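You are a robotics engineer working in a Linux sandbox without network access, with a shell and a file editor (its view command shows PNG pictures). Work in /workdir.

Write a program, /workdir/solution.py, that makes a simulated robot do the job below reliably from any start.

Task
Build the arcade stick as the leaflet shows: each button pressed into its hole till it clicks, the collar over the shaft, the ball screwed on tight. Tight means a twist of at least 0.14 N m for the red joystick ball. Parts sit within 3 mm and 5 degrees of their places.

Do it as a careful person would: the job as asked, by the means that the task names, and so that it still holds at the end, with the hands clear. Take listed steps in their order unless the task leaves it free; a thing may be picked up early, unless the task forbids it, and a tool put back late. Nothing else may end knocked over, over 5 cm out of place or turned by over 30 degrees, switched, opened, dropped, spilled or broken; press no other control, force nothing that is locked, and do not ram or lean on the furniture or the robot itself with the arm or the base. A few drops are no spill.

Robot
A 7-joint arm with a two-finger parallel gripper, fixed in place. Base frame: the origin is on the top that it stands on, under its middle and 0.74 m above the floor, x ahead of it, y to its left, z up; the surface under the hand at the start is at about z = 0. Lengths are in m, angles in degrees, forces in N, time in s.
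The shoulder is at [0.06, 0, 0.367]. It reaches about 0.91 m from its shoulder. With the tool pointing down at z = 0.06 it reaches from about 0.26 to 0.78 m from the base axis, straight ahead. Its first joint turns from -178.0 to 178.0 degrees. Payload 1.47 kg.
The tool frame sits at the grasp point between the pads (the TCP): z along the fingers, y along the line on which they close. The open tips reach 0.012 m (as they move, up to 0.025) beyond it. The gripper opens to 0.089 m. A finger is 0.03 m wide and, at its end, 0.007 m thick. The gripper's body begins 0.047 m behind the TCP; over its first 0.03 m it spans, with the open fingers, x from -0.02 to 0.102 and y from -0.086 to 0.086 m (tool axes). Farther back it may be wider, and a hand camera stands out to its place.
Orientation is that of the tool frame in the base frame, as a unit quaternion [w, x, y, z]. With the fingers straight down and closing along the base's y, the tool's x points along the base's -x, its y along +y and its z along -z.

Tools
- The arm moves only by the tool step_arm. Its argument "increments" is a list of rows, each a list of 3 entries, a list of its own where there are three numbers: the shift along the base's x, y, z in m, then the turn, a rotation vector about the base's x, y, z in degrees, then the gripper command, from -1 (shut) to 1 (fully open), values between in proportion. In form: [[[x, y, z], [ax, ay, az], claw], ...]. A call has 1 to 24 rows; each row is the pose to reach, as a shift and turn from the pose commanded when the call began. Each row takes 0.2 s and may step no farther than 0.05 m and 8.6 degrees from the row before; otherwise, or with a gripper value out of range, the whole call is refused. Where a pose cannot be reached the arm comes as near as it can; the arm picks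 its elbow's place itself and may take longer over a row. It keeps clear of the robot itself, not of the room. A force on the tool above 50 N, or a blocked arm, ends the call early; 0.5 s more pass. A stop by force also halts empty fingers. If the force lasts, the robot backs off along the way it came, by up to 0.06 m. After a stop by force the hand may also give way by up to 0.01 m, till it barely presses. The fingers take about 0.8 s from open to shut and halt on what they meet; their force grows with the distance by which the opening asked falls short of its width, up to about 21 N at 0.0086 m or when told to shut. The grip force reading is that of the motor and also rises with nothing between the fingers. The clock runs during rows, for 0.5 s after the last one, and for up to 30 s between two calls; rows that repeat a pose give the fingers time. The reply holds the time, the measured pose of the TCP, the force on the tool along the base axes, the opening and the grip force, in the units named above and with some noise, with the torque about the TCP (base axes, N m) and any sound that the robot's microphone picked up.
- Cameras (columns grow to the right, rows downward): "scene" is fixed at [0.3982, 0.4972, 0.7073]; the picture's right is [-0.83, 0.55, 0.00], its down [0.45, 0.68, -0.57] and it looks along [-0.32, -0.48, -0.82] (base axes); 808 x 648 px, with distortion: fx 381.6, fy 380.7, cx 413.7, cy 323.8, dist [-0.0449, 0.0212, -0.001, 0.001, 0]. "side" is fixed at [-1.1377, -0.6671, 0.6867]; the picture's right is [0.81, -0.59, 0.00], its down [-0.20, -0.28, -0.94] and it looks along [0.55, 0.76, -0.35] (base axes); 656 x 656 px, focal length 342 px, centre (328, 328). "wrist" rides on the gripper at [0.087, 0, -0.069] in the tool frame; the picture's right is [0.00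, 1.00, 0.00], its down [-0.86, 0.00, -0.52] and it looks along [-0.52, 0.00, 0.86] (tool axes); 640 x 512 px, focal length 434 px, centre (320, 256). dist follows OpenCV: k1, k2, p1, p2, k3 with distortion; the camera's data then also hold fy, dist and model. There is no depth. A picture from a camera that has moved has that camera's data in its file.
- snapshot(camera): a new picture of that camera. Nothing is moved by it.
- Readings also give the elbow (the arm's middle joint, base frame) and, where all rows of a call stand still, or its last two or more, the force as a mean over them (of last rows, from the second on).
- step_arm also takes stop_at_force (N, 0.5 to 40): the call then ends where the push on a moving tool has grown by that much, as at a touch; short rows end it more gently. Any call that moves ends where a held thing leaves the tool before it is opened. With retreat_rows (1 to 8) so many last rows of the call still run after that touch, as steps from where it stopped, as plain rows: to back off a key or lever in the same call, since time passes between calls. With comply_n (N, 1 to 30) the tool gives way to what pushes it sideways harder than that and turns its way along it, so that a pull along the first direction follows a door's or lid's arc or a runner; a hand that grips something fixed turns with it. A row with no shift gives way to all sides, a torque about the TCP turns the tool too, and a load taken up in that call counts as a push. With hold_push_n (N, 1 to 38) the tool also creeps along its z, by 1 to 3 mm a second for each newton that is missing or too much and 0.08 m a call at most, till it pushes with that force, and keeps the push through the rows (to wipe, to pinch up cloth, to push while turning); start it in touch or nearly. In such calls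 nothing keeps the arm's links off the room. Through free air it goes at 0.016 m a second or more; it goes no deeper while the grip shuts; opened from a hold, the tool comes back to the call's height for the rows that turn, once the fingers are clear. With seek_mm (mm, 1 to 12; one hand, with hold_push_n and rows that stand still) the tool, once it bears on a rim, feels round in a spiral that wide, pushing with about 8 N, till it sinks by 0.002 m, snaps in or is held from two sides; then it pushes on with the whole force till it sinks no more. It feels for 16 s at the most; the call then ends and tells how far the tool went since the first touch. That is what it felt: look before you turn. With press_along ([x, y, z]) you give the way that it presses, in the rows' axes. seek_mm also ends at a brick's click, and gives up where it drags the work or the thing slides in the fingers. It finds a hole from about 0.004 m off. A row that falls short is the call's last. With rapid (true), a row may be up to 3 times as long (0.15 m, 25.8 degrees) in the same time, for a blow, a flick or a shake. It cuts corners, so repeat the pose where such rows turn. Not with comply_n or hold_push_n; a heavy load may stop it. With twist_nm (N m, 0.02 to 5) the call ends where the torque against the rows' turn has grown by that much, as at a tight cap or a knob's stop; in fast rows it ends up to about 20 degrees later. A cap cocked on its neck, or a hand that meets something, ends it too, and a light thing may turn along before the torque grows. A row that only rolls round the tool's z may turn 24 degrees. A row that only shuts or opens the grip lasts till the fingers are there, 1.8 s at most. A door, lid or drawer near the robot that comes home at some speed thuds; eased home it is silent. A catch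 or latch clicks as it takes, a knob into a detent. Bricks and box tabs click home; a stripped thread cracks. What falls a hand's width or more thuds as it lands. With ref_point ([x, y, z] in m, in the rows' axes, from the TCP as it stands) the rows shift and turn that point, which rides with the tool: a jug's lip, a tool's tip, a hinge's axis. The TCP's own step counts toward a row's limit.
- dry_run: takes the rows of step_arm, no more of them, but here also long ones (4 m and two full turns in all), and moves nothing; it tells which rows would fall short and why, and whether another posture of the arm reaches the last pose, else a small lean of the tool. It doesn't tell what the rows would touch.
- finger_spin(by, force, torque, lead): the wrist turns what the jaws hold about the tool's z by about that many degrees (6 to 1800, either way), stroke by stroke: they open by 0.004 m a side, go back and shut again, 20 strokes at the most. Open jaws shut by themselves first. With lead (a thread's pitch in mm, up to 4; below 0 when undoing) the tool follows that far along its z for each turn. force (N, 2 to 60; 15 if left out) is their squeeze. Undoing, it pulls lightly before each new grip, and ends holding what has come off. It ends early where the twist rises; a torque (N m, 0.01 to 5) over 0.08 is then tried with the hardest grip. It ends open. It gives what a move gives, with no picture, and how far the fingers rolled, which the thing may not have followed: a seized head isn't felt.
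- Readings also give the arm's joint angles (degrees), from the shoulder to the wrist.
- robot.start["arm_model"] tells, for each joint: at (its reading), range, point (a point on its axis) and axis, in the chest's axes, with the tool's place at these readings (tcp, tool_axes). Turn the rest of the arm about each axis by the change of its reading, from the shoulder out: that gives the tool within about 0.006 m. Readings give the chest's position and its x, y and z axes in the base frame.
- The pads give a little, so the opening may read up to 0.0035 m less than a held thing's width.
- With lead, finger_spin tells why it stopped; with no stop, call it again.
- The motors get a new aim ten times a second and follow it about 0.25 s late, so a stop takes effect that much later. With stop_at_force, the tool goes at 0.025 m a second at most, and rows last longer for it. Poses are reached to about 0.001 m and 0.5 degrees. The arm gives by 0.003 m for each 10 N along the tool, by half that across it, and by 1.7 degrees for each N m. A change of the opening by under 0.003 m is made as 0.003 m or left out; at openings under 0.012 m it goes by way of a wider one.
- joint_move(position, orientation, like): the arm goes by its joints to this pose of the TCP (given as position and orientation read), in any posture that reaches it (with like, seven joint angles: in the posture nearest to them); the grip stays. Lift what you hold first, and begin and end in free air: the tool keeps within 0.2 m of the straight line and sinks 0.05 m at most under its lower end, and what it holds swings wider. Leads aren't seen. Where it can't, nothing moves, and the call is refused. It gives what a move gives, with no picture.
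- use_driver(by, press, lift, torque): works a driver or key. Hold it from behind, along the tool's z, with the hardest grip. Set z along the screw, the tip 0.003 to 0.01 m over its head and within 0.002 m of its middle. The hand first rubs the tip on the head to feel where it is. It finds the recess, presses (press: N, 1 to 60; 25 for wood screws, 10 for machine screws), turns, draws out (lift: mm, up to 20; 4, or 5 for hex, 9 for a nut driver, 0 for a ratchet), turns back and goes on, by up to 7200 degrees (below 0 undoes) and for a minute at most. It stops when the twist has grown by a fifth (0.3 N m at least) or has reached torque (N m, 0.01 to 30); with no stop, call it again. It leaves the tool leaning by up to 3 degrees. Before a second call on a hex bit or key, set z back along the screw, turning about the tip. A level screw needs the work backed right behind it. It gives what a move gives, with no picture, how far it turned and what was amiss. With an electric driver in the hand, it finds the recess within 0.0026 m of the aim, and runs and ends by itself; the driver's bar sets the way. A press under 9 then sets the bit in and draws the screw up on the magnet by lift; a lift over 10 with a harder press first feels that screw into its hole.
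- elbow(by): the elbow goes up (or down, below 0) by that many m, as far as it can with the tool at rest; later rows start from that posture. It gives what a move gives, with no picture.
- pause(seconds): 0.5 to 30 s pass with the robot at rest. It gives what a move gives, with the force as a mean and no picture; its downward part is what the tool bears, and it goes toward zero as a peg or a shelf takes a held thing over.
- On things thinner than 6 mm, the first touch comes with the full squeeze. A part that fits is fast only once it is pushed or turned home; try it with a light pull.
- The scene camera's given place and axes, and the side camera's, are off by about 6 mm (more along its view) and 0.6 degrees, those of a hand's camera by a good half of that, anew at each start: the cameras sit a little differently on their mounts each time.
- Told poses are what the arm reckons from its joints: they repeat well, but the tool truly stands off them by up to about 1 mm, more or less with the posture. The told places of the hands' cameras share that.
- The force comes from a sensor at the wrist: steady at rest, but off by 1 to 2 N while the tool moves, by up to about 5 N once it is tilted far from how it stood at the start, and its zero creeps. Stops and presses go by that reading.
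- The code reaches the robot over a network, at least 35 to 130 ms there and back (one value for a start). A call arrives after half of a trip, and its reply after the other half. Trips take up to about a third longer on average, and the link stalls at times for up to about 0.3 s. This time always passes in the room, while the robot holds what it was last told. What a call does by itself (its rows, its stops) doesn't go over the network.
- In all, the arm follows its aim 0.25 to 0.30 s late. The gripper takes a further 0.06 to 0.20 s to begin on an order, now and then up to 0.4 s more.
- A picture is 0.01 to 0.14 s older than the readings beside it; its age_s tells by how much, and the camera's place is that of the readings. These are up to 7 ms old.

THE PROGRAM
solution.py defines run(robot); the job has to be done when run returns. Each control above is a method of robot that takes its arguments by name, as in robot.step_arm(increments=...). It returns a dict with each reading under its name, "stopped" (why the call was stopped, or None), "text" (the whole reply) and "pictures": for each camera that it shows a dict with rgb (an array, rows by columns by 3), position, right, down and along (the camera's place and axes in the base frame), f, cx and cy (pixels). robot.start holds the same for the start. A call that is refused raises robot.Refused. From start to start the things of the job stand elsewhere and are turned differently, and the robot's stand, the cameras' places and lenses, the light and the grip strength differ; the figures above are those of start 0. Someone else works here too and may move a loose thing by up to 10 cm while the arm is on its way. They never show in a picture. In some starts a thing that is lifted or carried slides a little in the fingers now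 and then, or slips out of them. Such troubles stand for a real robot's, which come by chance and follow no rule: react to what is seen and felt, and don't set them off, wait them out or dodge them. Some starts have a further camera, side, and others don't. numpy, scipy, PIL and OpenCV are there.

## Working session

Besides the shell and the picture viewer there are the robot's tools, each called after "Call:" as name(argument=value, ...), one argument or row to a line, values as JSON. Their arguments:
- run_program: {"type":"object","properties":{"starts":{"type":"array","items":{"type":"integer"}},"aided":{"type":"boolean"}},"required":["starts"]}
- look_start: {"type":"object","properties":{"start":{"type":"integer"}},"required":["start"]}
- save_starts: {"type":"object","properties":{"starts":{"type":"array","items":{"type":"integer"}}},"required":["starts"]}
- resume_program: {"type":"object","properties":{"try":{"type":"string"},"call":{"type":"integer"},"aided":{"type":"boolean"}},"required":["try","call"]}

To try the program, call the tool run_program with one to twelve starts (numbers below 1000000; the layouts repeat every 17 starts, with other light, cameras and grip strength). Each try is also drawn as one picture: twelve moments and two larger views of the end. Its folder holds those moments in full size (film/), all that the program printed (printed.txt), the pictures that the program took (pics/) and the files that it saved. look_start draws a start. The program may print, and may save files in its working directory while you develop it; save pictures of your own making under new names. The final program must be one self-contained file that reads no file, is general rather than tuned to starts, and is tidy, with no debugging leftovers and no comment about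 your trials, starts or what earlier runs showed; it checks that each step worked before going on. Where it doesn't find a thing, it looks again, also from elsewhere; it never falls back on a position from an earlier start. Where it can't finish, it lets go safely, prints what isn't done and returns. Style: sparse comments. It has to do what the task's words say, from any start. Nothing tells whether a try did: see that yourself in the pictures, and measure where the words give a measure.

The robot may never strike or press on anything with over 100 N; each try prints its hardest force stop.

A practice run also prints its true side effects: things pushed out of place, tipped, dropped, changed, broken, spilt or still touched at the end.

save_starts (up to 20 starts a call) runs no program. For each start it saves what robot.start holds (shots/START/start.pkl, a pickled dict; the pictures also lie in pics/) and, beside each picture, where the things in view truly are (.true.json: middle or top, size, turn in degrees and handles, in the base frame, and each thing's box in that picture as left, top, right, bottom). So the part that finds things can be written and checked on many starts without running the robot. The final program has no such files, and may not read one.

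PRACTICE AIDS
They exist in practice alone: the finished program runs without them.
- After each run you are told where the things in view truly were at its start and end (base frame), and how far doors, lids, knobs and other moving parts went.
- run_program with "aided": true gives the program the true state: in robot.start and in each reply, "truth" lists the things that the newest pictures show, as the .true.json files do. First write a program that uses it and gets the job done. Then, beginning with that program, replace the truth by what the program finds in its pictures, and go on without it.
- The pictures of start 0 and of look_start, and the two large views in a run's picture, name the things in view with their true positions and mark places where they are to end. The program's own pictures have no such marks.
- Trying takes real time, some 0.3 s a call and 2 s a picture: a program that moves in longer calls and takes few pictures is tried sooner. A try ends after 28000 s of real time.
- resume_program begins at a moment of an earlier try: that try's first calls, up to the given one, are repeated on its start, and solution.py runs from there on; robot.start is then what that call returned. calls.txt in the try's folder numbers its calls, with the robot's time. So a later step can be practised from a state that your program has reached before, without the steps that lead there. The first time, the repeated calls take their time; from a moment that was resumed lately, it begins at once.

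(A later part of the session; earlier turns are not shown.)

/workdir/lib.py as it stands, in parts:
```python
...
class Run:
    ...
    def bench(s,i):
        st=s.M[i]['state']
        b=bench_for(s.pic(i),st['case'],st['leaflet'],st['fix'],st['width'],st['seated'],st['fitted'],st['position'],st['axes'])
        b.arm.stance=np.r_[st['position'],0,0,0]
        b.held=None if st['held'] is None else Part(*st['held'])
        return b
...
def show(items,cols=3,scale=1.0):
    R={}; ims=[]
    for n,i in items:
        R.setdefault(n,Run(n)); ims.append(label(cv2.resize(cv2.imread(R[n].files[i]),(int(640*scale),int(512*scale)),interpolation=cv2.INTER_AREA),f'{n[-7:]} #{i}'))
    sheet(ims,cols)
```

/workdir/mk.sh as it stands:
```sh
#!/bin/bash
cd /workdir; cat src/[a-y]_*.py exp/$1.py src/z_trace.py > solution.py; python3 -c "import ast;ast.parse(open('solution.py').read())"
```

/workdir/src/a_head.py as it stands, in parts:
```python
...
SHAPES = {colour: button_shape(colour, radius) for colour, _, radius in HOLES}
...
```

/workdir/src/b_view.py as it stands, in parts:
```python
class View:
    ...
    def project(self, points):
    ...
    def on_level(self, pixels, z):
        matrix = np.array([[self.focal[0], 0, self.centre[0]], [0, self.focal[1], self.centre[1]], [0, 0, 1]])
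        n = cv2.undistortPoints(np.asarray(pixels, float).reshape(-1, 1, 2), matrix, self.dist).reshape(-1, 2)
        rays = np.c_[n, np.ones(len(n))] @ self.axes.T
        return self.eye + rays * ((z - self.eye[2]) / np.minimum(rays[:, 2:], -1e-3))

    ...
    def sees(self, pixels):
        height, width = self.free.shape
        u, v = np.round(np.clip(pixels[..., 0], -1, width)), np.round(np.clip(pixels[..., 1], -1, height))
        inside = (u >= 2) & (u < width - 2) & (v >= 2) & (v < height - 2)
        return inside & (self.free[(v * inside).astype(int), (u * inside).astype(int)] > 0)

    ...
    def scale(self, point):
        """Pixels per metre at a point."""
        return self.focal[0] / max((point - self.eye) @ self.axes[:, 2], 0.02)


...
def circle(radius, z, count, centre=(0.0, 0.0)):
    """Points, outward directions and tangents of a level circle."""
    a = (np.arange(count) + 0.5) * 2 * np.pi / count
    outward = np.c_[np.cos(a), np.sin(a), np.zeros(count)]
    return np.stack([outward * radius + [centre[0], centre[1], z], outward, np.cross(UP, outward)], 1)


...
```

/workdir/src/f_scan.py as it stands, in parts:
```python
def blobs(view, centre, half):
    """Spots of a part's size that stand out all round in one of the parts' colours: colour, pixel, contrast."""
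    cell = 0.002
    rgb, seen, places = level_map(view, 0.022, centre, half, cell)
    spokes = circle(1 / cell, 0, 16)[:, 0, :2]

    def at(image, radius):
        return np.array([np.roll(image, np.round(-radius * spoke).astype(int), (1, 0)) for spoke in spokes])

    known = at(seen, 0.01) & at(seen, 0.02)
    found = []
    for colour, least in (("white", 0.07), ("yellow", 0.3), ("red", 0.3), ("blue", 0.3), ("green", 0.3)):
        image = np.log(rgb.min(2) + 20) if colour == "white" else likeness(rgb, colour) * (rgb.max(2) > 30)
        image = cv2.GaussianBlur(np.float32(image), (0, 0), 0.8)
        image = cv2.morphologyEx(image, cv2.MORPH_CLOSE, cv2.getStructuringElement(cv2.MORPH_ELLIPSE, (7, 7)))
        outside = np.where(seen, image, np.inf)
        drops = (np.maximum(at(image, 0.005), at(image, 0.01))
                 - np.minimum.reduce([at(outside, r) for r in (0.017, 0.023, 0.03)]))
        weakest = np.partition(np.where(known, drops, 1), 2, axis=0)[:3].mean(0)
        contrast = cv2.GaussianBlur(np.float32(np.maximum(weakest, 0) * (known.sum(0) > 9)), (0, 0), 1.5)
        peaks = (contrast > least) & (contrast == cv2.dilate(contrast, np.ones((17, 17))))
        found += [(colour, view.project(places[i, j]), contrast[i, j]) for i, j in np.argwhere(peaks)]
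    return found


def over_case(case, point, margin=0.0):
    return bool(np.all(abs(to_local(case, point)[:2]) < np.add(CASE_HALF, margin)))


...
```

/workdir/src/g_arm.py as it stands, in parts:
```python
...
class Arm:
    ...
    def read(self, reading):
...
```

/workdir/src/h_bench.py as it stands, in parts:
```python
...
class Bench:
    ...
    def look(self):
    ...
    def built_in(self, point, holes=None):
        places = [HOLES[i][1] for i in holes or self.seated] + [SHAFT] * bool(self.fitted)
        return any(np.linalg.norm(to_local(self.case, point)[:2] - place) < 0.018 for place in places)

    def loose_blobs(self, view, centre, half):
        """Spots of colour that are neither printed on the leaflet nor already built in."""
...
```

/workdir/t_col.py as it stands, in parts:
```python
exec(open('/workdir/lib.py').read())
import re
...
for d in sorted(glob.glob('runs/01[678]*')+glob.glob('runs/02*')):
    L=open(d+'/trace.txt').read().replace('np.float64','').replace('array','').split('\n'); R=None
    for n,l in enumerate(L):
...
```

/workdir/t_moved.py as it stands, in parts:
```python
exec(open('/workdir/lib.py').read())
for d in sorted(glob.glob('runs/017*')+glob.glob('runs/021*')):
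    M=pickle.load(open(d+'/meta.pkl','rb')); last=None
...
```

```bash
cd /workdir && cat > t_blob.py <<'E'
exec(open('/workdir/lib.py').read())
from multiprocessing import Pool
cv2.setNumThreads(1)
src=open('/workdir/src/f_scan.py').read()
def variant(radii):
    g=dict(globals()); exec(src.replace("(0.017, 0.023, 0.03)",radii),g); return g['blobs']
VAR={'old':variant("(0.017, 0.023, 0.03)"),'new':variant("(0.017, 0.023, 0.03, 0.038)[:3 if colour in ('white','yellow') else 4]"),'all':variant("(0.017, 0.023, 0.03, 0.038)")}
def one(name):
    global blobs
    R=Run(name); L=open(R.dir+'/trace.txt').read().split('\n'); out=[]
    idx=[int(L[n-1].split('#')[1]) for n,l in enumerate(L) if l.startswith('>> scan') and '#' in L[n-1]]
    for i in sorted(set(idx))[:40]:
        m=R.M[i]
        if m['state']['leaflet'] is None or not m['truth']: continue
        b=R.bench(i)
        for key,f in VAR.items():
            blobs=f; v=b.look(); B=b.loose_blobs(v,b.arm.position,0.3); used=set()
            for t in m['truth']:
                if not any(w in t['name'] for w in ('snap-in','collar','ball')): continue
                c=np.array(t['centre']); px=v.project(c)
                col=[k for k in ('white','yellow','red','blue','green') if k in t['name']][0]
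                hit=[n for n,(cc,p,k) in enumerate(B) if cc==col and np.linalg.norm(p-px)<0.025*v.scale(c)]
                used|=set(hit)
                if b.built_in(c) or not v.sees(v.project(c+0.02*circle(1,0,6)[:,0])).all() or v.scale(c)<1400: continue
                out.append((key,col,'case' if c[2]>0.045 else 'low',bool(hit),name,i))
            out+=[(key,cc,'false',k>0.4 or not over_case(b.case,v.on_level(p,0.06)[0]),name,i) for n,(cc,p,k) in enumerate(B) if n not in used]
    return out
names=[d[5:] for d in sorted(glob.glob('runs/02[12]*')+glob.glob('runs/017*'))]
with Pool(8) as P: res=sum(P.map(one,names),[])
pickle.dump(res,open('blob.pkl','wb'))
for col in ('white','yellow','red','blue','green'):
    for where in ('case','low','false'):
        print(col,where,[(key,sum(r[3] for r in res if r[:3]==(key,col,where)),sum(1 for r in res if r[:3]==(key,col,where))) for key in VAR])
E
nproc; time python3 t_blob.py
```

```text
2
white case [('old', 31, 31), ('new', 31, 31), ('all', 31, 31)]
white low [('old', 192, 207), ('new', 192, 207), ('all', 196, 207)]
white false [('old', np.int64(679), 1645), ('new', np.int64(679), 1645), ('all', np.int64(1075), 2335)]
yellow case [('old', 0, 1), ('new', 0, 1), ('all', 0, 1)]
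yellow low [('old', 46, 48), ('new', 46, 48), ('all', 46, 48)]
yellow false [('old', np.int64(232), 361), ('new', np.int64(232), 361), ('all', np.int64(332), 507)]
red case [('old', 177, 189), ('new', 189, 189), ('all', 189, 189)]
red low [('old', 232, 235), ('new', 233, 235), ('all', 233, 235)]
red false [('old', 0, 0), ('new', 0, 0), ('all', 0, 0)]
blue case [('old', 48, 53), ('new', 53, 53), ('all', 53, 53)]
blue low [('old', 160, 162), ('new', 160, 162), ('all', 160, 162)]
blue false [('old', 0, 0), ('new', 0, 0), ('all', 0, 0)]
green case [('old', 13, 18), ('new', 18, 18), ('all', 18, 18)]
green low [('old', 130, 131), ('new', 130, 131), ('all', 130, 131)]
green false [('old', np.int64(15), 15), ('new', np.int64(15), 15), ('all', np.int64(15), 15)]
real	8m52.578s
user	15m22.656s
sys	1m47.678s
```

```bash
cd /workdir && python3 - <<'E'
def sub(f,a,b,n=1):
    s=open(f).read(); assert s.count(a)==n,(f,a,s.count(a)); open(f,'w').write(s.replace(a,b))
f='src/f_scan.py'
sub(f,'''    for colour, least in (("white", 0.07), ("yellow", 0.3), ("red", 0.3), ("blue", 0.3), ("green", 0.3)):
''','''    for colour, least in (("white", 0.07), ("yellow", 0.3), ("red", 0.3), ("blue", 0.3), ("green", 0.3)):
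        radii = [0.017, 0.023, 0.03] + [0.038] * (SHAPES[colour].radius > 0.015)
''')
sub(f,'''        drops = (np.maximum(at(image, 0.005), at(image, 0.01))
                 - np.minimum.reduce([at(outside, r) for r in (0.017, 0.023, 0.03)]))
''','''        drops = np.maximum(at(image, 0.005), at(image, 0.01)) - np.minimum.reduce([at(outside, r) for r in radii])
''')
E
awk 'length>120 {print FILENAME": "$0}' src/[a-y]*.py; ./mk.sh drop4
```

```text
(no output)
```

Call:
run_program(
  starts=[35,17,19,20,22,27,29,34],
  aided=true,
)

```text
start 35: the program ran to its end; ended at 1283 s after 644 calls; force stops 0; side effects: none; picture: runs/023_start35/film.png
truly, at the start (base frame, m): arcade stick case middle [0.299, -0.219, 0.041], turned -130.0 degrees; white dust collar middle [0.465, -0.064, 0.013], turned -133.0 degrees; red joystick ball middle [0.514, -0.012, 0.022], turned -133.0 degrees; large red snap-in button middle [0.435, 0.064, 0.02], turned -133.0 degrees; large blue snap-in button middle [0.425, -0.026, 0.02], turned -133.0 degrees; large green snap-in button middle [0.089, -0.315, 0.02], turned -137.0 degrees; large red snap-in button middle [0.385, 0.012, 0.02], turned -133.0 degrees; large blue snap-in button middle [0.474, 0.026, 0.02], turned -133.0 degrees; large green snap-in button middle [0.036, -0.364, 0.02], turned -137.0 degrees; small yellow snap-in button middle [0.134, -0.399, 0.02], turned -57.0 degrees; small white snap-in button middle [0.074, -0.405, 0.02], turned -137.0 degrees; stick parts tray middle [0.45, 0.0, 0.007], turned -133.0 degrees; yellow t-shirt middle [0.613, 0.189, 0.032], its own corners (two of the hem, then the upper outer ends) [[0.665, 0.248, 0.001], [0.62, 0.191, 0.001], [0.508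, 0.224, 0.001], [0.706, 0.174, 0.001]], the middle of its top edge [0.538, 0.146, 0.005], 20% lying open; yellow filament spool middle [0.835, 0.015, 0.09], turned -150.0 degrees
truly, at the end (base frame, m): arcade stick case middle [0.299, -0.218, 0.041], turned -130.0 degrees; white dust collar middle [0.344, -0.146, 0.057], turned -72.0 degrees; red joystick ball middle [0.344, -0.145, 0.092], turned 132.0 degrees; large red snap-in button middle [0.266, -0.263, 0.042], turned 167.0 degrees; large blue snap-in button middle [0.202, -0.267, 0.042], turned 174.0 degrees; large green snap-in button middle [0.232, -0.235, 0.042], turned 106.0 degrees; large red snap-in button middle [0.253, -0.195, 0.042], turned 175.0 degrees; large blue snap-in button middle [0.286, -0.223, 0.042], turned 174.0 degrees; large green snap-in button middle [0.236, -0.296, 0.042], turned -97.0 degrees; small yellow snap-in button middle [0.306, -0.297, 0.042], turned -29.0 degrees; small white snap-in button middle [0.277, -0.33, 0.042], turned -161.0 degrees; arcade stick leaflet middle [0.5, -0.336, 0.133], turned -135.0 degrees; button tray middle [0.1, -0.38, 0.006], turned -137.0 degrees; stick parts tray middle [0.45, 0.0, 0.007], turned -133.0 degrees
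white button: PRACTICE DROP
white button: the fingers met something
green button: PRACTICE DROP
collar: PRACTICE DROP
ball: PRACTICE DROP
ball: the hand didn't get there (stopped in row 10: the held thing left the tool; the commanded pose is now the measured one)
ball: the thread didn't take
done
real 1659 s, cpu 291 s

start 17: the program ran to its end; ended at 1187 s after 615 calls; force stops 0; side effects: none; picture: runs/023_start17/film.png
truly, at the start (base frame, m): arcade stick case middle [0.327, -0.028, 0.041], turned -133.0 degrees; white dust collar middle [0.547, 0.088, 0.013], turned -135.0 degrees; red joystick ball middle [0.598, 0.138, 0.022], turned -135.0 degrees; large red snap-in button middle [0.52, 0.216, 0.02], turned -135.0 degrees; large blue snap-in button middle [0.508, 0.126, 0.02], turned -135.0 degrees; large green snap-in button middle [0.137, -0.165, 0.02], turned -122.0 degrees; large red snap-in button middle [0.47, 0.165, 0.02], turned -135.0 degrees; large blue snap-in button middle [0.559, 0.177, 0.02], turned -135.0 degrees; large green snap-in button middle [0.098, -0.225, 0.02], turned -122.0 degrees; small yellow snap-in button middle [0.183, -0.194, 0.02], turned -122.0 degrees; small white snap-in button middle [0.191, -0.257, 0.02], turned 84.0 degrees; arcade stick leaflet middle [0.55, -0.174, 0.133], turned -130.0 degrees
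truly, at the end (base frame, m): arcade stick case middle [0.327, -0.028, 0.041], turned -133.0 degrees; white dust collar middle [0.376, 0.042, 0.057], turned 97.0 degrees; red joystick ball middle [0.376, 0.043, 0.092], turned 0.0 degrees; large red snap-in button middle [0.292, -0.072, 0.042], turned -175.0 degrees; large blue snap-in button middle [0.229, -0.073, 0.042], turned 127.0 degrees; large green snap-in button middle [0.26, -0.042, 0.042], turned 13.0 degrees; large red snap-in button middle [0.282, -0.003, 0.042], turned -167.0 degrees; large blue snap-in button middle [0.315, -0.033, 0.042], turned -168.0 degrees; large green snap-in button middle [0.261, -0.103, 0.042], turned -73.0 degrees; small yellow snap-in button middle [0.33, -0.107, 0.042], turned -96.0 degrees; small white snap-in button middle [0.301, -0.14, 0.042], turned 117.0 degrees; arcade stick leaflet middle [0.55, -0.174, 0.133], turned -130.0 degrees; button tray middle [0.164, -0.224, 0.006], turned -122.0 degrees; stick parts tray middle [0.534, 0.152, 0.007], turned -135.0 degrees
collar: PRACTICE DROP
ball: PRACTICE DROP
ball: the thread didn't take
ball: the thread didn't take
ball: the thread didn't take
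done
real 1488 s, cpu 175 s

start 19: the program ran to its end; ended at 1035 s after 518 calls; force stops 0; side effects: none; picture: runs/023_start19/film.png
truly, at the start (base frame, m): arcade stick case middle [0.265, 0.003, 0.041], turned -103.0 degrees; white dust collar middle [0.374, 0.252, 0.013], turned -91.0 degrees; red joystick ball middle [0.375, 0.324, 0.022], turned -91.0 degrees; large red snap-in button middle [0.265, 0.326, 0.02], turned -91.0 degrees; large blue snap-in button middle [0.319, 0.253, 0.02], turned -91.0 degrees; large green snap-in button middle [0.265, -0.209, 0.02], turned -90.0 degrees; large red snap-in button middle [0.264, 0.254, 0.02], turned -91.0 degrees; large blue snap-in button middle [0.32, 0.325, 0.02], turned -91.0 degrees; large green snap-in button middle [0.265, -0.281, 0.02], turned -90.0 degrees; small yellow snap-in button middle [0.372, -0.275, 0.02], turned 2.0 degrees; small white snap-in button middle [0.32, -0.281, 0.02], turned -90.0 degrees; arcade stick leaflet middle [0.543, -0.022, 0.133], turned -87.0 degrees; button tray middle [0.32, -0.245, 0.006], turned -90.0 degrees
truly, at the end (base frame, m): arcade stick case middle [0.264, 0.003, 0.041], turned -103.0 degrees; white dust collar middle [0.272, 0.089, 0.057], turned -83.0 degrees; red joystick ball middle [0.272, 0.089, 0.092], turned -106.0 degrees; large red snap-in button middle [0.256, -0.052, 0.042], turned -160.0 degrees; large blue snap-in button middle [0.201, -0.084, 0.042], turned -93.0 degrees; large green snap-in button middle [0.243, -0.094, 0.042], turned 149.0 degrees; large red snap-in button middle [0.213, 0.003, 0.042], turned 176.0 degrees; large blue snap-in button middle [0.256, -0.007, 0.042], turned -147.0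 degrees; large green snap-in button middle [0.213, -0.042, 0.042], turned 104.0 degrees; small yellow snap-in button middle [0.306, -0.064, 0.042], turned 33.0 degrees; small white snap-in button middle [0.296, -0.107, 0.042], turned -76.0 degrees; arcade stick leaflet middle [0.543, -0.022, 0.133], turned -87.0 degrees; button tray middle [0.32, -0.245, 0.006], turned -90.0 degrees; stick parts tray middle [0.319, 0.289, 0.007], turned -91.0 degrees
white button: PRACTICE DROP
green button: PRACTICE DROP
green button: the place is out of reach
collar: PRACTICE DROP
ball: PRACTICE DROP
done
real 1303 s, cpu 218 s

start 20: the program ran to its end; ended at 776 s after 345 calls; force stops 0; side effects: none; picture: runs/023_start20/film.png
truly, at the start (base frame, m): arcade stick case middle [0.295, 0.209, 0.041], turned -85.0 degrees; white dust collar middle [0.375, 0.449, 0.013], turned -90.0 degrees; red joystick ball middle [0.375, 0.521, 0.022], turned -90.0 degrees; large red snap-in button middle [0.265, 0.521, 0.02], turned -90.0 degrees; large blue snap-in button middle [0.32, 0.449, 0.02], turned -90.0 degrees; large green snap-in button middle [0.271, -0.008, 0.02], turned -92.0 degrees; large red snap-in button middle [0.265, 0.449, 0.02], turned -90.0 degrees; large blue snap-in button middle [0.32, 0.521, 0.02], turned -90.0 degrees; large green snap-in button middle [0.268, -0.08, 0.02], turned -92.0 degrees; small yellow snap-in button middle [0.374, -0.1, 0.02], turned -156.0 degrees; small white snap-in button middle [0.362, -0.031, 0.02], turned 87.0 degrees; arcade stick leaflet middle [0.553, 0.208, 0.133], turned -91.0 degrees; button tray middle [0.324, -0.046, 0.006], turned -92.0 degrees
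truly, at the end (base frame, m): arcade stick case middle [0.295, 0.209, 0.041], turned -85.0 degrees; white dust collar middle [0.375, 0.449, 0.013], turned -90.0 degrees; red joystick ball middle [0.375, 0.521, 0.022], turned -90.0 degrees; large red snap-in button middle [0.246, 0.193, 0.042], turned -123.0 degrees; large blue snap-in button middle [0.32, 0.449, 0.02], turned -90.0 degrees; large green snap-in button middle [0.271, -0.008, 0.02], turned -92.0 degrees; large red snap-in button middle [0.444, 0.358, 0.016], turned 174.0 degrees; large blue snap-in button middle [0.32, 0.521, 0.02], turned -90.0 degrees; large green snap-in button middle [0.268, -0.08, 0.02], turned -92.0 degrees; small yellow snap-in button middle [0.355, 0.158, 0.042], turned -111.0 degrees; small white snap-in button middle [0.359, 0.114, 0.042], turned 105.0 degrees; arcade stick leaflet middle [0.553, 0.208, 0.133], turned -91.0 degrees; button tray middle [0.324, -0.046, 0.006], turned -92.0 degrees; stick parts tray middle [0.32, 0.485, 0.007], turned -90.0 degrees
red button: the hand didn't get there (stopped in row 10: the held thing left the tool; the commanded pose is now the measured one)
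red button: the place is out of reach
red button: the place is out of reach
red button: the place is out of reach
red button: the place is out of reach
red button: the place is out of reach
red button: the place is out of reach
red button: the place is out of reach
red button: the place is out of reach
not done: red button, blue button, blue button, green button, green button, collar, ball
real 966 s, cpu 209 s

start 22: the program ran to its end; ended at 801 s after 409 calls; force stops 0; side effects: none; picture: runs/023_start22/film.png
truly, at the start (base frame, m): arcade stick case middle [0.258, -0.146, 0.041], turned -128.0 degrees; white dust collar middle [0.477, -0.054, 0.013], turned -135.0 degrees; red joystick ball middle [0.528, -0.003, 0.022], turned -135.0 degrees; large red snap-in button middle [0.45, 0.075, 0.02], turned -135.0 degrees; large blue snap-in button middle [0.438, -0.015, 0.02], turned -135.0 degrees; large green snap-in button middle [0.093, -0.299, 0.02], turned -140.0 degrees; large red snap-in button middle [0.399, 0.024, 0.02], turned -135.0 degrees; large blue snap-in button middle [0.489, 0.036, 0.02], turned -135.0 degrees; large green snap-in button middle [0.1, -0.432, 0.02], turned 116.0 degrees; small yellow snap-in button middle [0.128, -0.341, 0.02], turned -140.0 degrees; small white snap-in button middle [0.073, -0.387, 0.02], turned -140.0 degrees; arcade stick leaflet middle [0.404, -0.377, 0.133], turned -137.0 degrees; button tray middle [0.101, -0.364, 0.006], turned -140.0 degrees
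truly, at the end (base frame, m): arcade stick case middle [0.258, -0.146, 0.041], turned -128.0 degrees; white dust collar middle [0.302, -0.071, 0.057], turned -88.0 degrees; red joystick ball middle [0.301, -0.071, 0.092], turned -122.0 degrees; large red snap-in button middle [0.227, -0.192, 0.042], turned 161.0 degrees; large blue snap-in button middle [0.164, -0.198, 0.042], turned 140.0 degrees; large green snap-in button middle [0.192, -0.165, 0.042], turned -88.0 degrees; large red snap-in button middle [0.212, -0.124, 0.042], turned 131.0 degrees; large blue snap-in button middle [0.246, -0.151, 0.042], turned 178.0 degrees; large green snap-in button middle [0.198, -0.226, 0.042], turned 137.0 degrees; small yellow snap-in button middle [0.268, -0.224, 0.042], turned -110.0 degrees; small white snap-in button middle [0.241, -0.259, 0.042], turned -106.0 degrees; arcade stick leaflet middle [0.404, -0.377, 0.133], turned -137.0 degrees; stick parts tray middle [0.463, 0.01, 0.007], turned -135.0 degrees; button tray middle [0.101, -0.364, 0.006], turned -140.0 degrees
red button: PRACTICE DROP
collar: PRACTICE DROP
ball: PRACTICE DROP
done
real 998 s, cpu 128 s

start 27: the program ran to its end; ended at 1353 s after 736 calls; force stops 0; side effects: none; picture: runs/023_start27/film.png
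truly, at the start (base frame, m): arcade stick case middle [0.338, -0.148, 0.041], turned -137.0 degrees; white dust collar middle [0.547, 0.02, 0.013], turned -141.0 degrees; red joystick ball middle [0.602, 0.066, 0.022], turned -141.0 degrees; large red snap-in button middle [0.532, 0.151, 0.02], turned -141.0 degrees; large blue snap-in button middle [0.512, 0.062, 0.02], turned -141.0 degrees; large green snap-in button middle [0.146, -0.229, 0.02], turned -135.0 degrees; large red snap-in button middle [0.477, 0.105, 0.02], turned -141.0 degrees; large blue snap-in button middle [0.567, 0.108, 0.02], turned -141.0 degrees; large green snap-in button middle [0.095, -0.28, 0.02], turned -135.0 degrees; small yellow snap-in button middle [0.189, -0.297, 0.02], turned -96.0 degrees; small white snap-in button middle [0.17, -0.365, 0.02], turned -58.0 degrees; arcade stick leaflet middle [0.534, -0.269, 0.133], turned -136.0 degrees; stick parts tray middle [0.539, 0.085, 0.007], turned -141.0 degrees
truly, at the end (base frame, m): arcade stick case middle [0.338, -0.148, 0.041], turned -137.0 degrees; white dust collar middle [0.547, 0.02, 0.013], turned -141.0 degrees; red joystick ball middle [0.602, 0.066, 0.022], turned -141.0 degrees; large red snap-in button middle [0.532, 0.151, 0.02], turned -141.0 degrees; large blue snap-in button middle [0.512, 0.062, 0.02], turned -141.0 degrees; large green snap-in button middle [0.145, -0.231, 0.02], turned -144.0 degrees; large red snap-in button middle [0.477, 0.105, 0.02], turned -141.0 degrees; large blue snap-in button middle [0.567, 0.108, 0.02], turned -141.0 degrees; large green snap-in button middle [0.094, -0.282, 0.02], turned -135.0 degrees; small yellow snap-in button middle [0.385, -0.467, 0.013], turned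 37.0 degrees; small white snap-in button middle [0.304, -0.257, 0.042], turned -122.0 degrees; arcade stick leaflet middle [0.534, -0.269, 0.133], turned -136.0 degrees; button tray middle [0.158, -0.295, 0.006], turned -135.0 degrees; stick parts tray middle [0.539, 0.085, 0.007], turned -141.0 degrees
white button: PRACTICE DROP
yellow button: PRACTICE DROP
yellow button: the yellow part is nowhere to be seen
yellow button: the yellow part is nowhere to be seen
yellow button: the yellow part is nowhere to be seen
yellow button: the yellow part is nowhere to be seen
yellow button: the yellow part is nowhere to be seen
yellow button: the yellow part is nowhere to be seen
yellow button: the yellow part is nowhere to be seen
not done: yellow button, red button, red button, blue button, blue button, green button, green button, collar, ball
real 1589 s, cpu 302 s

start 29: the program ran to its end; ended at 432 s after 273 calls; force stops 0; side effects: none; picture: runs/023_start29/film.png
truly, at the start (base frame, m): arcade stick case middle [0.364, -0.107, 0.041], turned -139.0 degrees; white dust collar middle [0.541, 0.009, 0.013], turned -135.0 degrees; red joystick ball middle [0.592, 0.06, 0.022], turned -135.0 degrees; large red snap-in button middle [0.514, 0.137, 0.02], turned -135.0 degrees; large blue snap-in button middle [0.502, 0.048, 0.02], turned -135.0 degrees; large green snap-in button middle [0.171, -0.226, 0.02], turned -140.0 degrees; large red snap-in button middle [0.463, 0.086, 0.02], turned -135.0 degrees; large blue snap-in button middle [0.553, 0.099, 0.02], turned -135.0 degrees; large green snap-in button middle [0.116, -0.272, 0.02], turned -140.0 degrees; small yellow snap-in button middle [0.206, -0.268, 0.02], turned -140.0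 degrees; small white snap-in button middle [0.176, -0.338, 0.02], turned 123.0 degrees; stick parts tray middle [0.528, 0.073, 0.007], turned -135.0 degrees; arcade stick leaflet middle [0.536, -0.262, 0.133], turned -130.0 degrees
truly, at the end (base frame, m): arcade stick case middle [0.364, -0.107, 0.041], turned -139.0 degrees; white dust collar middle [0.541, 0.009, 0.013], turned -135.0 degrees; red joystick ball middle [0.592, 0.06, 0.022], turned -135.0 degrees; large red snap-in button middle [0.514, 0.137, 0.02], turned -135.0 degrees; large blue snap-in button middle [0.502, 0.048, 0.02], turned -135.0 degrees; large green snap-in button middle [0.171, -0.226, 0.02], turned -140.0 degrees; large red snap-in button middle [0.463, 0.086, 0.02], turned -135.0 degrees; large blue snap-in button middle [0.553, 0.099, 0.02], turned -135.0 degrees; large green snap-in button middle [0.116, -0.272, 0.02], turned -140.0 degrees; small yellow snap-in button middle [0.261, -0.225, 0.015], turned -54.0 degrees; small white snap-in button middle [0.325, -0.214, 0.042], turned 95.0 degrees; arcade stick leaflet middle [0.536, -0.262, 0.133], turned -130.0 degrees; stick parts tray middle [0.528, 0.073, 0.007], turned -135.0 degrees; button tray middle [0.179, -0.291, 0.006], turned -140.0 degrees
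white button: the white part isn't where it was
yellow button: PRACTICE DROP
yellow button: the fingers met something
yellow button: the fingers met something
yellow button: the yellow part isn't where it was
yellow button: the yellow part isn't where it was
yellow button: the yellow part isn't where it was
yellow button: the fingers met something
yellow button: the yellow part isn't where it was
not done: yellow button, red button, red button, blue button, blue button, green button, green button, collar, ball
real 685 s, cpu 153 s

start 34: the program ran to its end; ended at 927 s after 481 calls; force stops 0; side effects: none; picture: runs/023_start34/film.png
truly, at the start (base frame, m): arcade stick case middle [0.327, -0.028, 0.041], turned -133.0 degrees; white dust collar middle [0.547, 0.088, 0.013], turned -135.0 degrees; red joystick ball middle [0.598, 0.138, 0.022], turned -135.0 degrees; large red snap-in button middle [0.52, 0.216, 0.02], turned -135.0 degrees; large blue snap-in button middle [0.508, 0.126, 0.02], turned -135.0 degrees; large green snap-in button middle [0.137, -0.165, 0.02], turned -122.0 degrees; large red snap-in button middle [0.47, 0.165, 0.02], turned -135.0 degrees; large blue snap-in button middle [0.559, 0.177, 0.02], turned -135.0 degrees; large green snap-in button middle [0.098, -0.225, 0.02], turned -122.0 degrees; small yellow snap-in button middle [0.183, -0.194, 0.02], turned -122.0 degrees; small white snap-in button middle [0.191, -0.257, 0.02], turned 84.0 degrees; arcade stick leaflet middle [0.55, -0.174, 0.133], turned -130.0 degrees; button tray middle [0.164, -0.224, 0.006], turned -122.0 degrees
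truly, at the end (base frame, m): arcade stick case middle [0.327, -0.028, 0.041], turned -133.0 degrees; white dust collar middle [0.376, 0.042, 0.057], turned -102.0 degrees; red joystick ball middle [0.376, 0.043, 0.092], turned 13.0 degrees; large red snap-in button middle [0.292, -0.072, 0.042], turned -175.0 degrees; large blue snap-in button middle [0.229, -0.073, 0.042], turned 127.0 degrees; large green snap-in button middle [0.26, -0.042, 0.042], turned 16.0 degrees; large red snap-in button middle [0.283, -0.003, 0.042], turned -167.0 degrees; large blue snap-in button middle [0.315, -0.033, 0.042], turned -167.0 degrees; large green snap-in button middle [0.261, -0.103, 0.042], turned -77.0 degrees; small yellow snap-in button middle [0.331, -0.107, 0.042], turned -97.0 degrees; small white snap-in button middle [0.301, -0.139, 0.042], turned 116.0 degrees; arcade stick leaflet middle [0.55, -0.174, 0.133], turned -130.0 degrees; button tray middle [0.164, -0.224, 0.006], turned -122.0 degrees; stick parts tray middle [0.534, 0.152, 0.007], turned -135.0 degrees
collar: PRACTICE DROP
ball: PRACTICE DROP
ball: the thread didn't take
done
real 1174 s, cpu 132 s
```

```bash
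cd /workdir && f=runs/023_start20/trace.txt; l=$(grep -n "held thing left" $f | head -1 | cut -d: -f1); tail -n +$((l-12)) $f | sed 's/np.float64//g; s/array//g' | grep -v "fit_case\|>> approach\|fit_part\|>> scan\|snap" | cut -c1-210 | head -90 | awk 'NR<14 || /exam|!!|dry|>> |stance/' | head -60; grep search_leaflet $f
```

```text
70 step_ 2  t=99.5 [263.9 448.5  86. ] F [-0.2  0.2  0.2] Tz -0.01 w=49.9 J [32, 69, 61, 86, 115, -65, -47]  
71 step_ 6 {'stop_at_force': 6} t=102.0 [265.1 448.6  44.3] F [-0.2  0.3  0.4] Tz 0.0 w=49.9 J [33, 73, 58, 84, 112, -61, -47]  
73 step_ 1  t=104.3 [265.  448.7  44.5] F [-0.2  0.1  0.3] Tz -0.01 w=33.7 J [33, 73, 58, 84, 112, -61, -47]  
74 step_ 4  t=105.8 [264.6 449.1  59.2] F [-0.2  0.2  0. ] Tz -0.02 w=33.7 J [33, 71, 59, 85, 113, -62, -47]  
>> hover (0.012, -0.05) 0.049
76 step_ 15  t=108.6 [255.5 317.6 134. ] F [-0.2  0.3 -0.1] Tz 0.0 w=0.0 J [8, 47, 68, 122, 121, -53, -36] stopped in row 10: the held thing left the tool; the commanded pose is now the measured on ['heard: thu
!! approach the hand didn't get there (stopped in row 10: the held thing left the tool; the commanded pose is now the measured one)
!! hover the hand didn't get there (stopped in row 10: the held thing left the tool; the commanded pose is now the measured one)
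>> recover red False
77 step_ 4  t=110.1 [255.4 317.7 164.1] F [-0.2  0.3 -0.3] Tz -0.02 w=0.0 J [6, 46, 72, 121, 125, -57, -39]  
>> inspect
79 step_ 2  t=111.3 [255.1 317.4 189.4] F [-0.3  0.2  0.1] Tz -0.02 w=0.0 J [4, 44, 76, 119, 128, -59, -41]  
      stance [255.4 317.7 190. ] [-90.   0.   0.] r=0.373 best cost 0.04 room 0.097
>> regain_case
      stance [294.7 209.5 190. ] [-90.   0.   0.] r=0.315 best cost 0.01 room 0.123
      stance [246.1 193.3 140. ] [-90.   0.   0.] r=0.268 best cost 0.05 room 0.075
>> seen_at red (0.012, -0.05)
>> pick red
>> find red
>> examine
      stance [265.8 504.6 135. ] [-90.   0.   0.] r=0.545 best cost 0.00 room 0.178
      stance [265.8 504.6 135. ] [-30.   0.   0.] r=0.545 best cost 0.00 room 0.186
      stance [265.8 504.6 135. ] [-210.    0.    0.] r=0.545 best cost 0.00 room 0.186
      examined red [265.8 504.6  19. ] guess tilt 0 share 0.78 -> ('red', ([264.1, 521. ,  21.8]), 'tilt 1', 0.95) [('large red sn', [0.265, 0.521, 0.02], 0), ('large red sn', [0.265, 0.521, 0.02], 0)]
      stance [265.9 519.5  45.4] [-109.8   -8.     0. ] r=0.559 best cost 0.84 room 0.132
>> hover (0.012, -0.05) 0.049
      stance [246.7 190.9  89.8] [-119.5   -7.9   -0.1] r=0.267 best cost 0.00 room 0.062
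>> see_held
>> see_held
>> lower_onto 0.049 0.005 0.0018
>> seen_at red (0.012, -0.05)
>> press (0.012, -0.05) 0.06005163830870902
>> pick red
>> find red
>> examine
      stance [345.6 470.  135. ] [-105.    0.    0.] r=0.550 best cost 0.36 room 0.113
      stance [377.7 522.8 135. ] [-15.   0.   0.] r=0.612 best cost 0.05 room 0.086
      stance [377.7 522.8 135. ] [120.   0.   0.] r=0.612 best cost 0.36 room 0.115
      examined ball [377.7 522.8  17.4] guess tilt 0 share 1.00 -> ('ball', ([374.1, 521.9,  20.5]), 'tilt 0', 0.79) [('red joystick', [0.375, 0.521, 0.022], 0), ('red joystick', [0.375, 0.521, 0.022], 0)]
>> examine
      stance [444.4 365.1 135. ] [120.   0.   0.] r=0.530 best cost 0.25 room 0.044
      stance [444.4 365.1 135. ] [-90.   0.   0.] r=0.530 best cost 0.53 room 0.027
      stance [444.4 365.1 135. ] [-15.   0.   0.] r=0.530 best cost 0.48 room 0.026
      examined ball [444.4 365.1  18.9] guess tilt 0 share 0.64 -> ('red', ([443.6, 356.7,  15.7]), 'tilt 83', 0.9) [('large red sn', [0.444, 0.358, 0.016], 83), ('large red sn', [0.444, 0.358, 0.016], 83)]
>> take_fallen
!! approach the place is out of reach
!! take_fallen the place is out of reach
!! pick the place is out of reach
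>> recover red False
>> inspect
      search_leaflet (array([457.2, 220.7]), 270, 0.66)
```

```bash
cd /workdir && f=runs/023_start29/trace.txt; l=$(grep -n "PRACTICE DROP" $f | head -1 | cut -d: -f1); tail -n +$l $f | sed 's/np.float64//g; s/array//g' | grep "examined\|!! pick\|stopped\|fit_part yellow.*0.004\|stance.*\] \[.*r=" | grep -v " 135\. \]\| 190\. \]\| 140\. \]" | cut -c1-230 | head -40; grep -B12 "white part isn't where" $f | sed 's/np.float64//g; s/array//g' | cut -c1-180 | head -30
```

```text
      stance [ 364. -106.  190.] [45.  0.  0.] r=0.322 best cost 0.01 room 0.163
      stance [ 280.7 -219.8  153. ] [30.  0.  0.] r=0.311 best cost 0.05 room 0.121
      stance [ 280.7 -219.8  153. ] [90.  0.  0.] r=0.311 best cost 0.05 room 0.078
      stance [ 280.7 -219.8  153. ] [-90.   0.   0.] r=0.311 best cost 0.05 room 0.078
      examined yellow [ 280.7 -219.8   63. ] guess tilt 0 share 0.52 -> None [('small yellow', [0.261, -0.225, 0.015], 0), ('small yellow', [0.261, -0.225, 0.015], 0)]
      stance [424.4 -42.3 153. ] [-90.   0.   0.] r=0.367 best cost 0.05 room 0.136
      stance [424.4 -42.3 153. ] [-30.   0.   0.] r=0.367 best cost 0.05 room 0.134
      stance [424.4 -42.3 153. ] [90.  0.  0.] r=0.367 best cost 0.05 room 0.136
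      examined yellow [424.4 -42.3  63. ] guess tilt 0 share 0.43 -> None []
      examined yellow [ 261.9 -225.    17.2] guess tilt 0 share 1.00 -> ('yellow', ([ 261.6, -225. ,   17.8]), 'tilt 0', 0.97) [('small yellow', [0.261, -0.225, 0.015], 0), ('small yellow', [0.261, -0.225, 0.015], 0)]
      stance [ 261.6 -225.    40.3] [-90.   0.   0.] r=0.302 best cost 2.12 room 0.064
      fit_part yellow [ 261.6 -224.7    0.2] [-0.  0.] 1.00 (0.004, 0.004, 0.002, 0)
      fit_part yellow [ 261.7 -224.6    0. ] [-0.  0.] 1.00 (0.004, 0.004, 0, 0)
118 step_ 6 {'stop_at_force': 6} t=182.9 [ 261.6 -225.8   45.5] F [-0.8 -1.1  0.2] Tz -0.02 w=44.0 J [-74, 34, 37, 137, 123, -24, -29] stopped in row 6: the force on the tool changed by as much as was asked; the commanded pos 
!! pick the fingers met something
      examined yellow [ 261.3 -224.9   17.5] guess tilt 0 share 1.00 -> ('yellow', ([ 261.6, -224.9,   18.2]), 'tilt 0', 0.96) [('small yellow', [0.261, -0.225, 0.015], 0), ('small yellow', [0.261, -0.225, 0.015], 0)]
      stance [ 261.6 -224.9   40.7] [-90.   0.   0.] r=0.302 best cost 1.99 room 0.064
      fit_part yellow [ 262.  -224.6    0.1] [-0.  0.] 1.00 (0.004, 0.004, 0.002, 0)
      fit_part yellow [ 262.  -224.6    0. ] [-0.  0.] 1.00 (0.004, 0.004, 0, 0)
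144 step_ 6 {'stop_at_force': 6} t=223.2 [ 261.6 -224.7   72.4] F [-0.2 -0.3  1.2] Tz 0.0 w=44.0 J [-81, 31, 44, 137, 128, -28, -35] stopped in row 3: the force on the tool changed by as much as was asked; the commanded pos 
!! pick the fingers met something
      examined yellow [ 261.7 -224.8   17.8] guess tilt 0 share 1.00 -> ('yellow', ([ 261.5, -224.8,   17.5]), 'tilt 0', 0.98) [('small yellow', [0.261, -0.225, 0.015], 0), ('small yellow', [0.261, -0.225, 0.015], 0)]
      stance [ 261.5 -224.8   40. ] [90.  0.  0.] r=0.302 best cost 1.94 room 0.064
      fit_part yellow [ 261.2 -225.2   -0.3] [ 0. -0.] 0.38 (0.004, 0.004, 0.002, 0)
      fit_part yellow [ 261.2 -225.2   -0.2] [0. 0.] 0.38 (0.004, 0.004, 0.002, 0)
      fit_part yellow [ 261.2 -225.2   -0.3] [0. 0.] 0.38 (0.004, 0.004, 0.002, 0)
      fit_part yellow [ 261.1 -225.3   -0.4] [ 0. -0.] 0.38 (0.004, 0.004, 0.002, 0)
      fit_part yellow [ 261.1 -225.2   -0.4] [ 0. -0.] 0.38 (0.004, 0.004, 0.002, 0)
!! pick the yellow part isn't where it was
      examined yellow [ 261.5 -224.8   17.3] guess tilt 0 share 0.81 -> ('yellow', ([ 261.6, -225. ,   17.8]), 'tilt 0', 0.98) [('small yellow', [0.261, -0.225, 0.015], 0), ('small yellow', [0.261, -0.225, 0.015], 0)]
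      stance [ 261.6 -225.    40.3] [90.  0.  0.] r=0.302 best cost 2.11 room 0.064
      fit_part yellow [ 261.2 -225.2   -0.4] [ 0. -0.] 0.42 (0.004, 0.004, 0.002, 0)
      fit_part yellow [ 261.3 -225.2   -0.3] [0. 0.] 0.42 (0.004, 0.004, 0.002, 0)
      fit_part yellow [ 261.2 -225.2   -0.3] [0. 0.] 0.42 (0.004, 0.004, 0.002, 0)
      fit_part yellow [ 261.2 -225.3   -0.5] [ 0. -0.] 0.42 (0.004, 0.004, 0.002, 0)
      fit_part yellow [ 261.2 -225.3   -0.4] [ 0. -0.] 0.42 (0.004, 0.004, 0.002, 0)
!! pick the yellow part isn't where it was
      examined yellow [ 261.2 -224.8   17.3] guess tilt 0 share 0.80 -> ('yellow', ([ 261.5, -224.7,   17.9]), 'tilt 0', 0.98) [('small yellow', [0.261, -0.225, 0.015], 0), ('small yellow', [0.261, -0.225, 0.015], 0)]
      stance [ 261.5 -224.7   40.4] [90.  0.  0.] r=0.302 best cost 2.25 room 0.064
      fit_part yellow [ 260.9 -225.3   -0.6] [0. 0.] 0.42 (0.004, 0.004, 0.002, 0)
      fit_part yellow [ 207.1 -267.1    4. ] [-0.  0.] 1.00 (0.006, 0.006, 0.003, 0)
      fit_part green [ 116.1 -272.     5.2] [-0. -0.] 1.00 (0.006, 0.006, 0.003, 0)
      fit_part green [ 171.3 -225.5    5. ] [-0.  0.] 1.00 (0.006, 0.006, 0.003, 0)
>> approach 0.12
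23 step_ 22  t=37.1 [ 175.9 -337.6  119.5] F [-0.4  0.   0.1] Tz 0.0 w=44.0 J [-41, 6, -28, 152, 7, 22, -95]  
      stance [ 176.5 -337.7   45. ] [90.  0.  0.] r=0.357 best cost 0.06 room 0.096
24 snap wrist #8
      fit_part white [ 176.2 -337.5    5. ] [ 0. -0.] 1.00 (0.004, 0.004, 0.002, 0)
      fit_part white [ 176.2 -337.5    5. ] [ 0. -0.] 1.00 (0.004, 0.004, 0, 0)
25 step_ 2  t=38.3 [ 176.2 -337.6   86.7] F [-0.3 -0.1  0.3] Tz 0.0 w=44.0 J [-44, 13, -23, 151, 18, 16, -103]  
26 step_ 6 {'stop_at_force': 6} t=40.9 [ 176.4 -337.2   44.7] F [-0.2  0.2  0.1] Tz 0.0 w=44.0 J [-52, 22, -12, 149, 28, 9, -111]  
27 snap wrist #9
!! pick the white part isn't where it was
```

```bash
cd /workdir && python3 - <<'E'
exec(open('/workdir/lib.py').read())
R=Run('023_start29')
for i in (7,8,9,10,11): print(i,[t['centre'] for t in R.M[i]['truth'] if 'white snap' in t['name']])
R2=Run('023_start20')
L=open(R2.dir+'/trace.txt').read().split('\n')
n=[k for k,l in enumerate(L) if l.startswith('>> take_fallen')][0]
idx=[int(l.split('#')[1]) for l in L[:n] if '#' in l][-3:]
print(idx)
show([('023_start29',8),('023_start29',9),('023_start29',10)]+[('023_start20',i) for i in idx],3,0.8)
E
```

```text
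7 [[0.176, -0.338, 0.02]]
8 [[0.176, -0.338, 0.02]]
9 [[0.235, -0.311, 0.02]]
10 [[0.235, -0.311, 0.02]]
11 [[0.235, -0.311, 0.02]]
[36, 37, 38]
```

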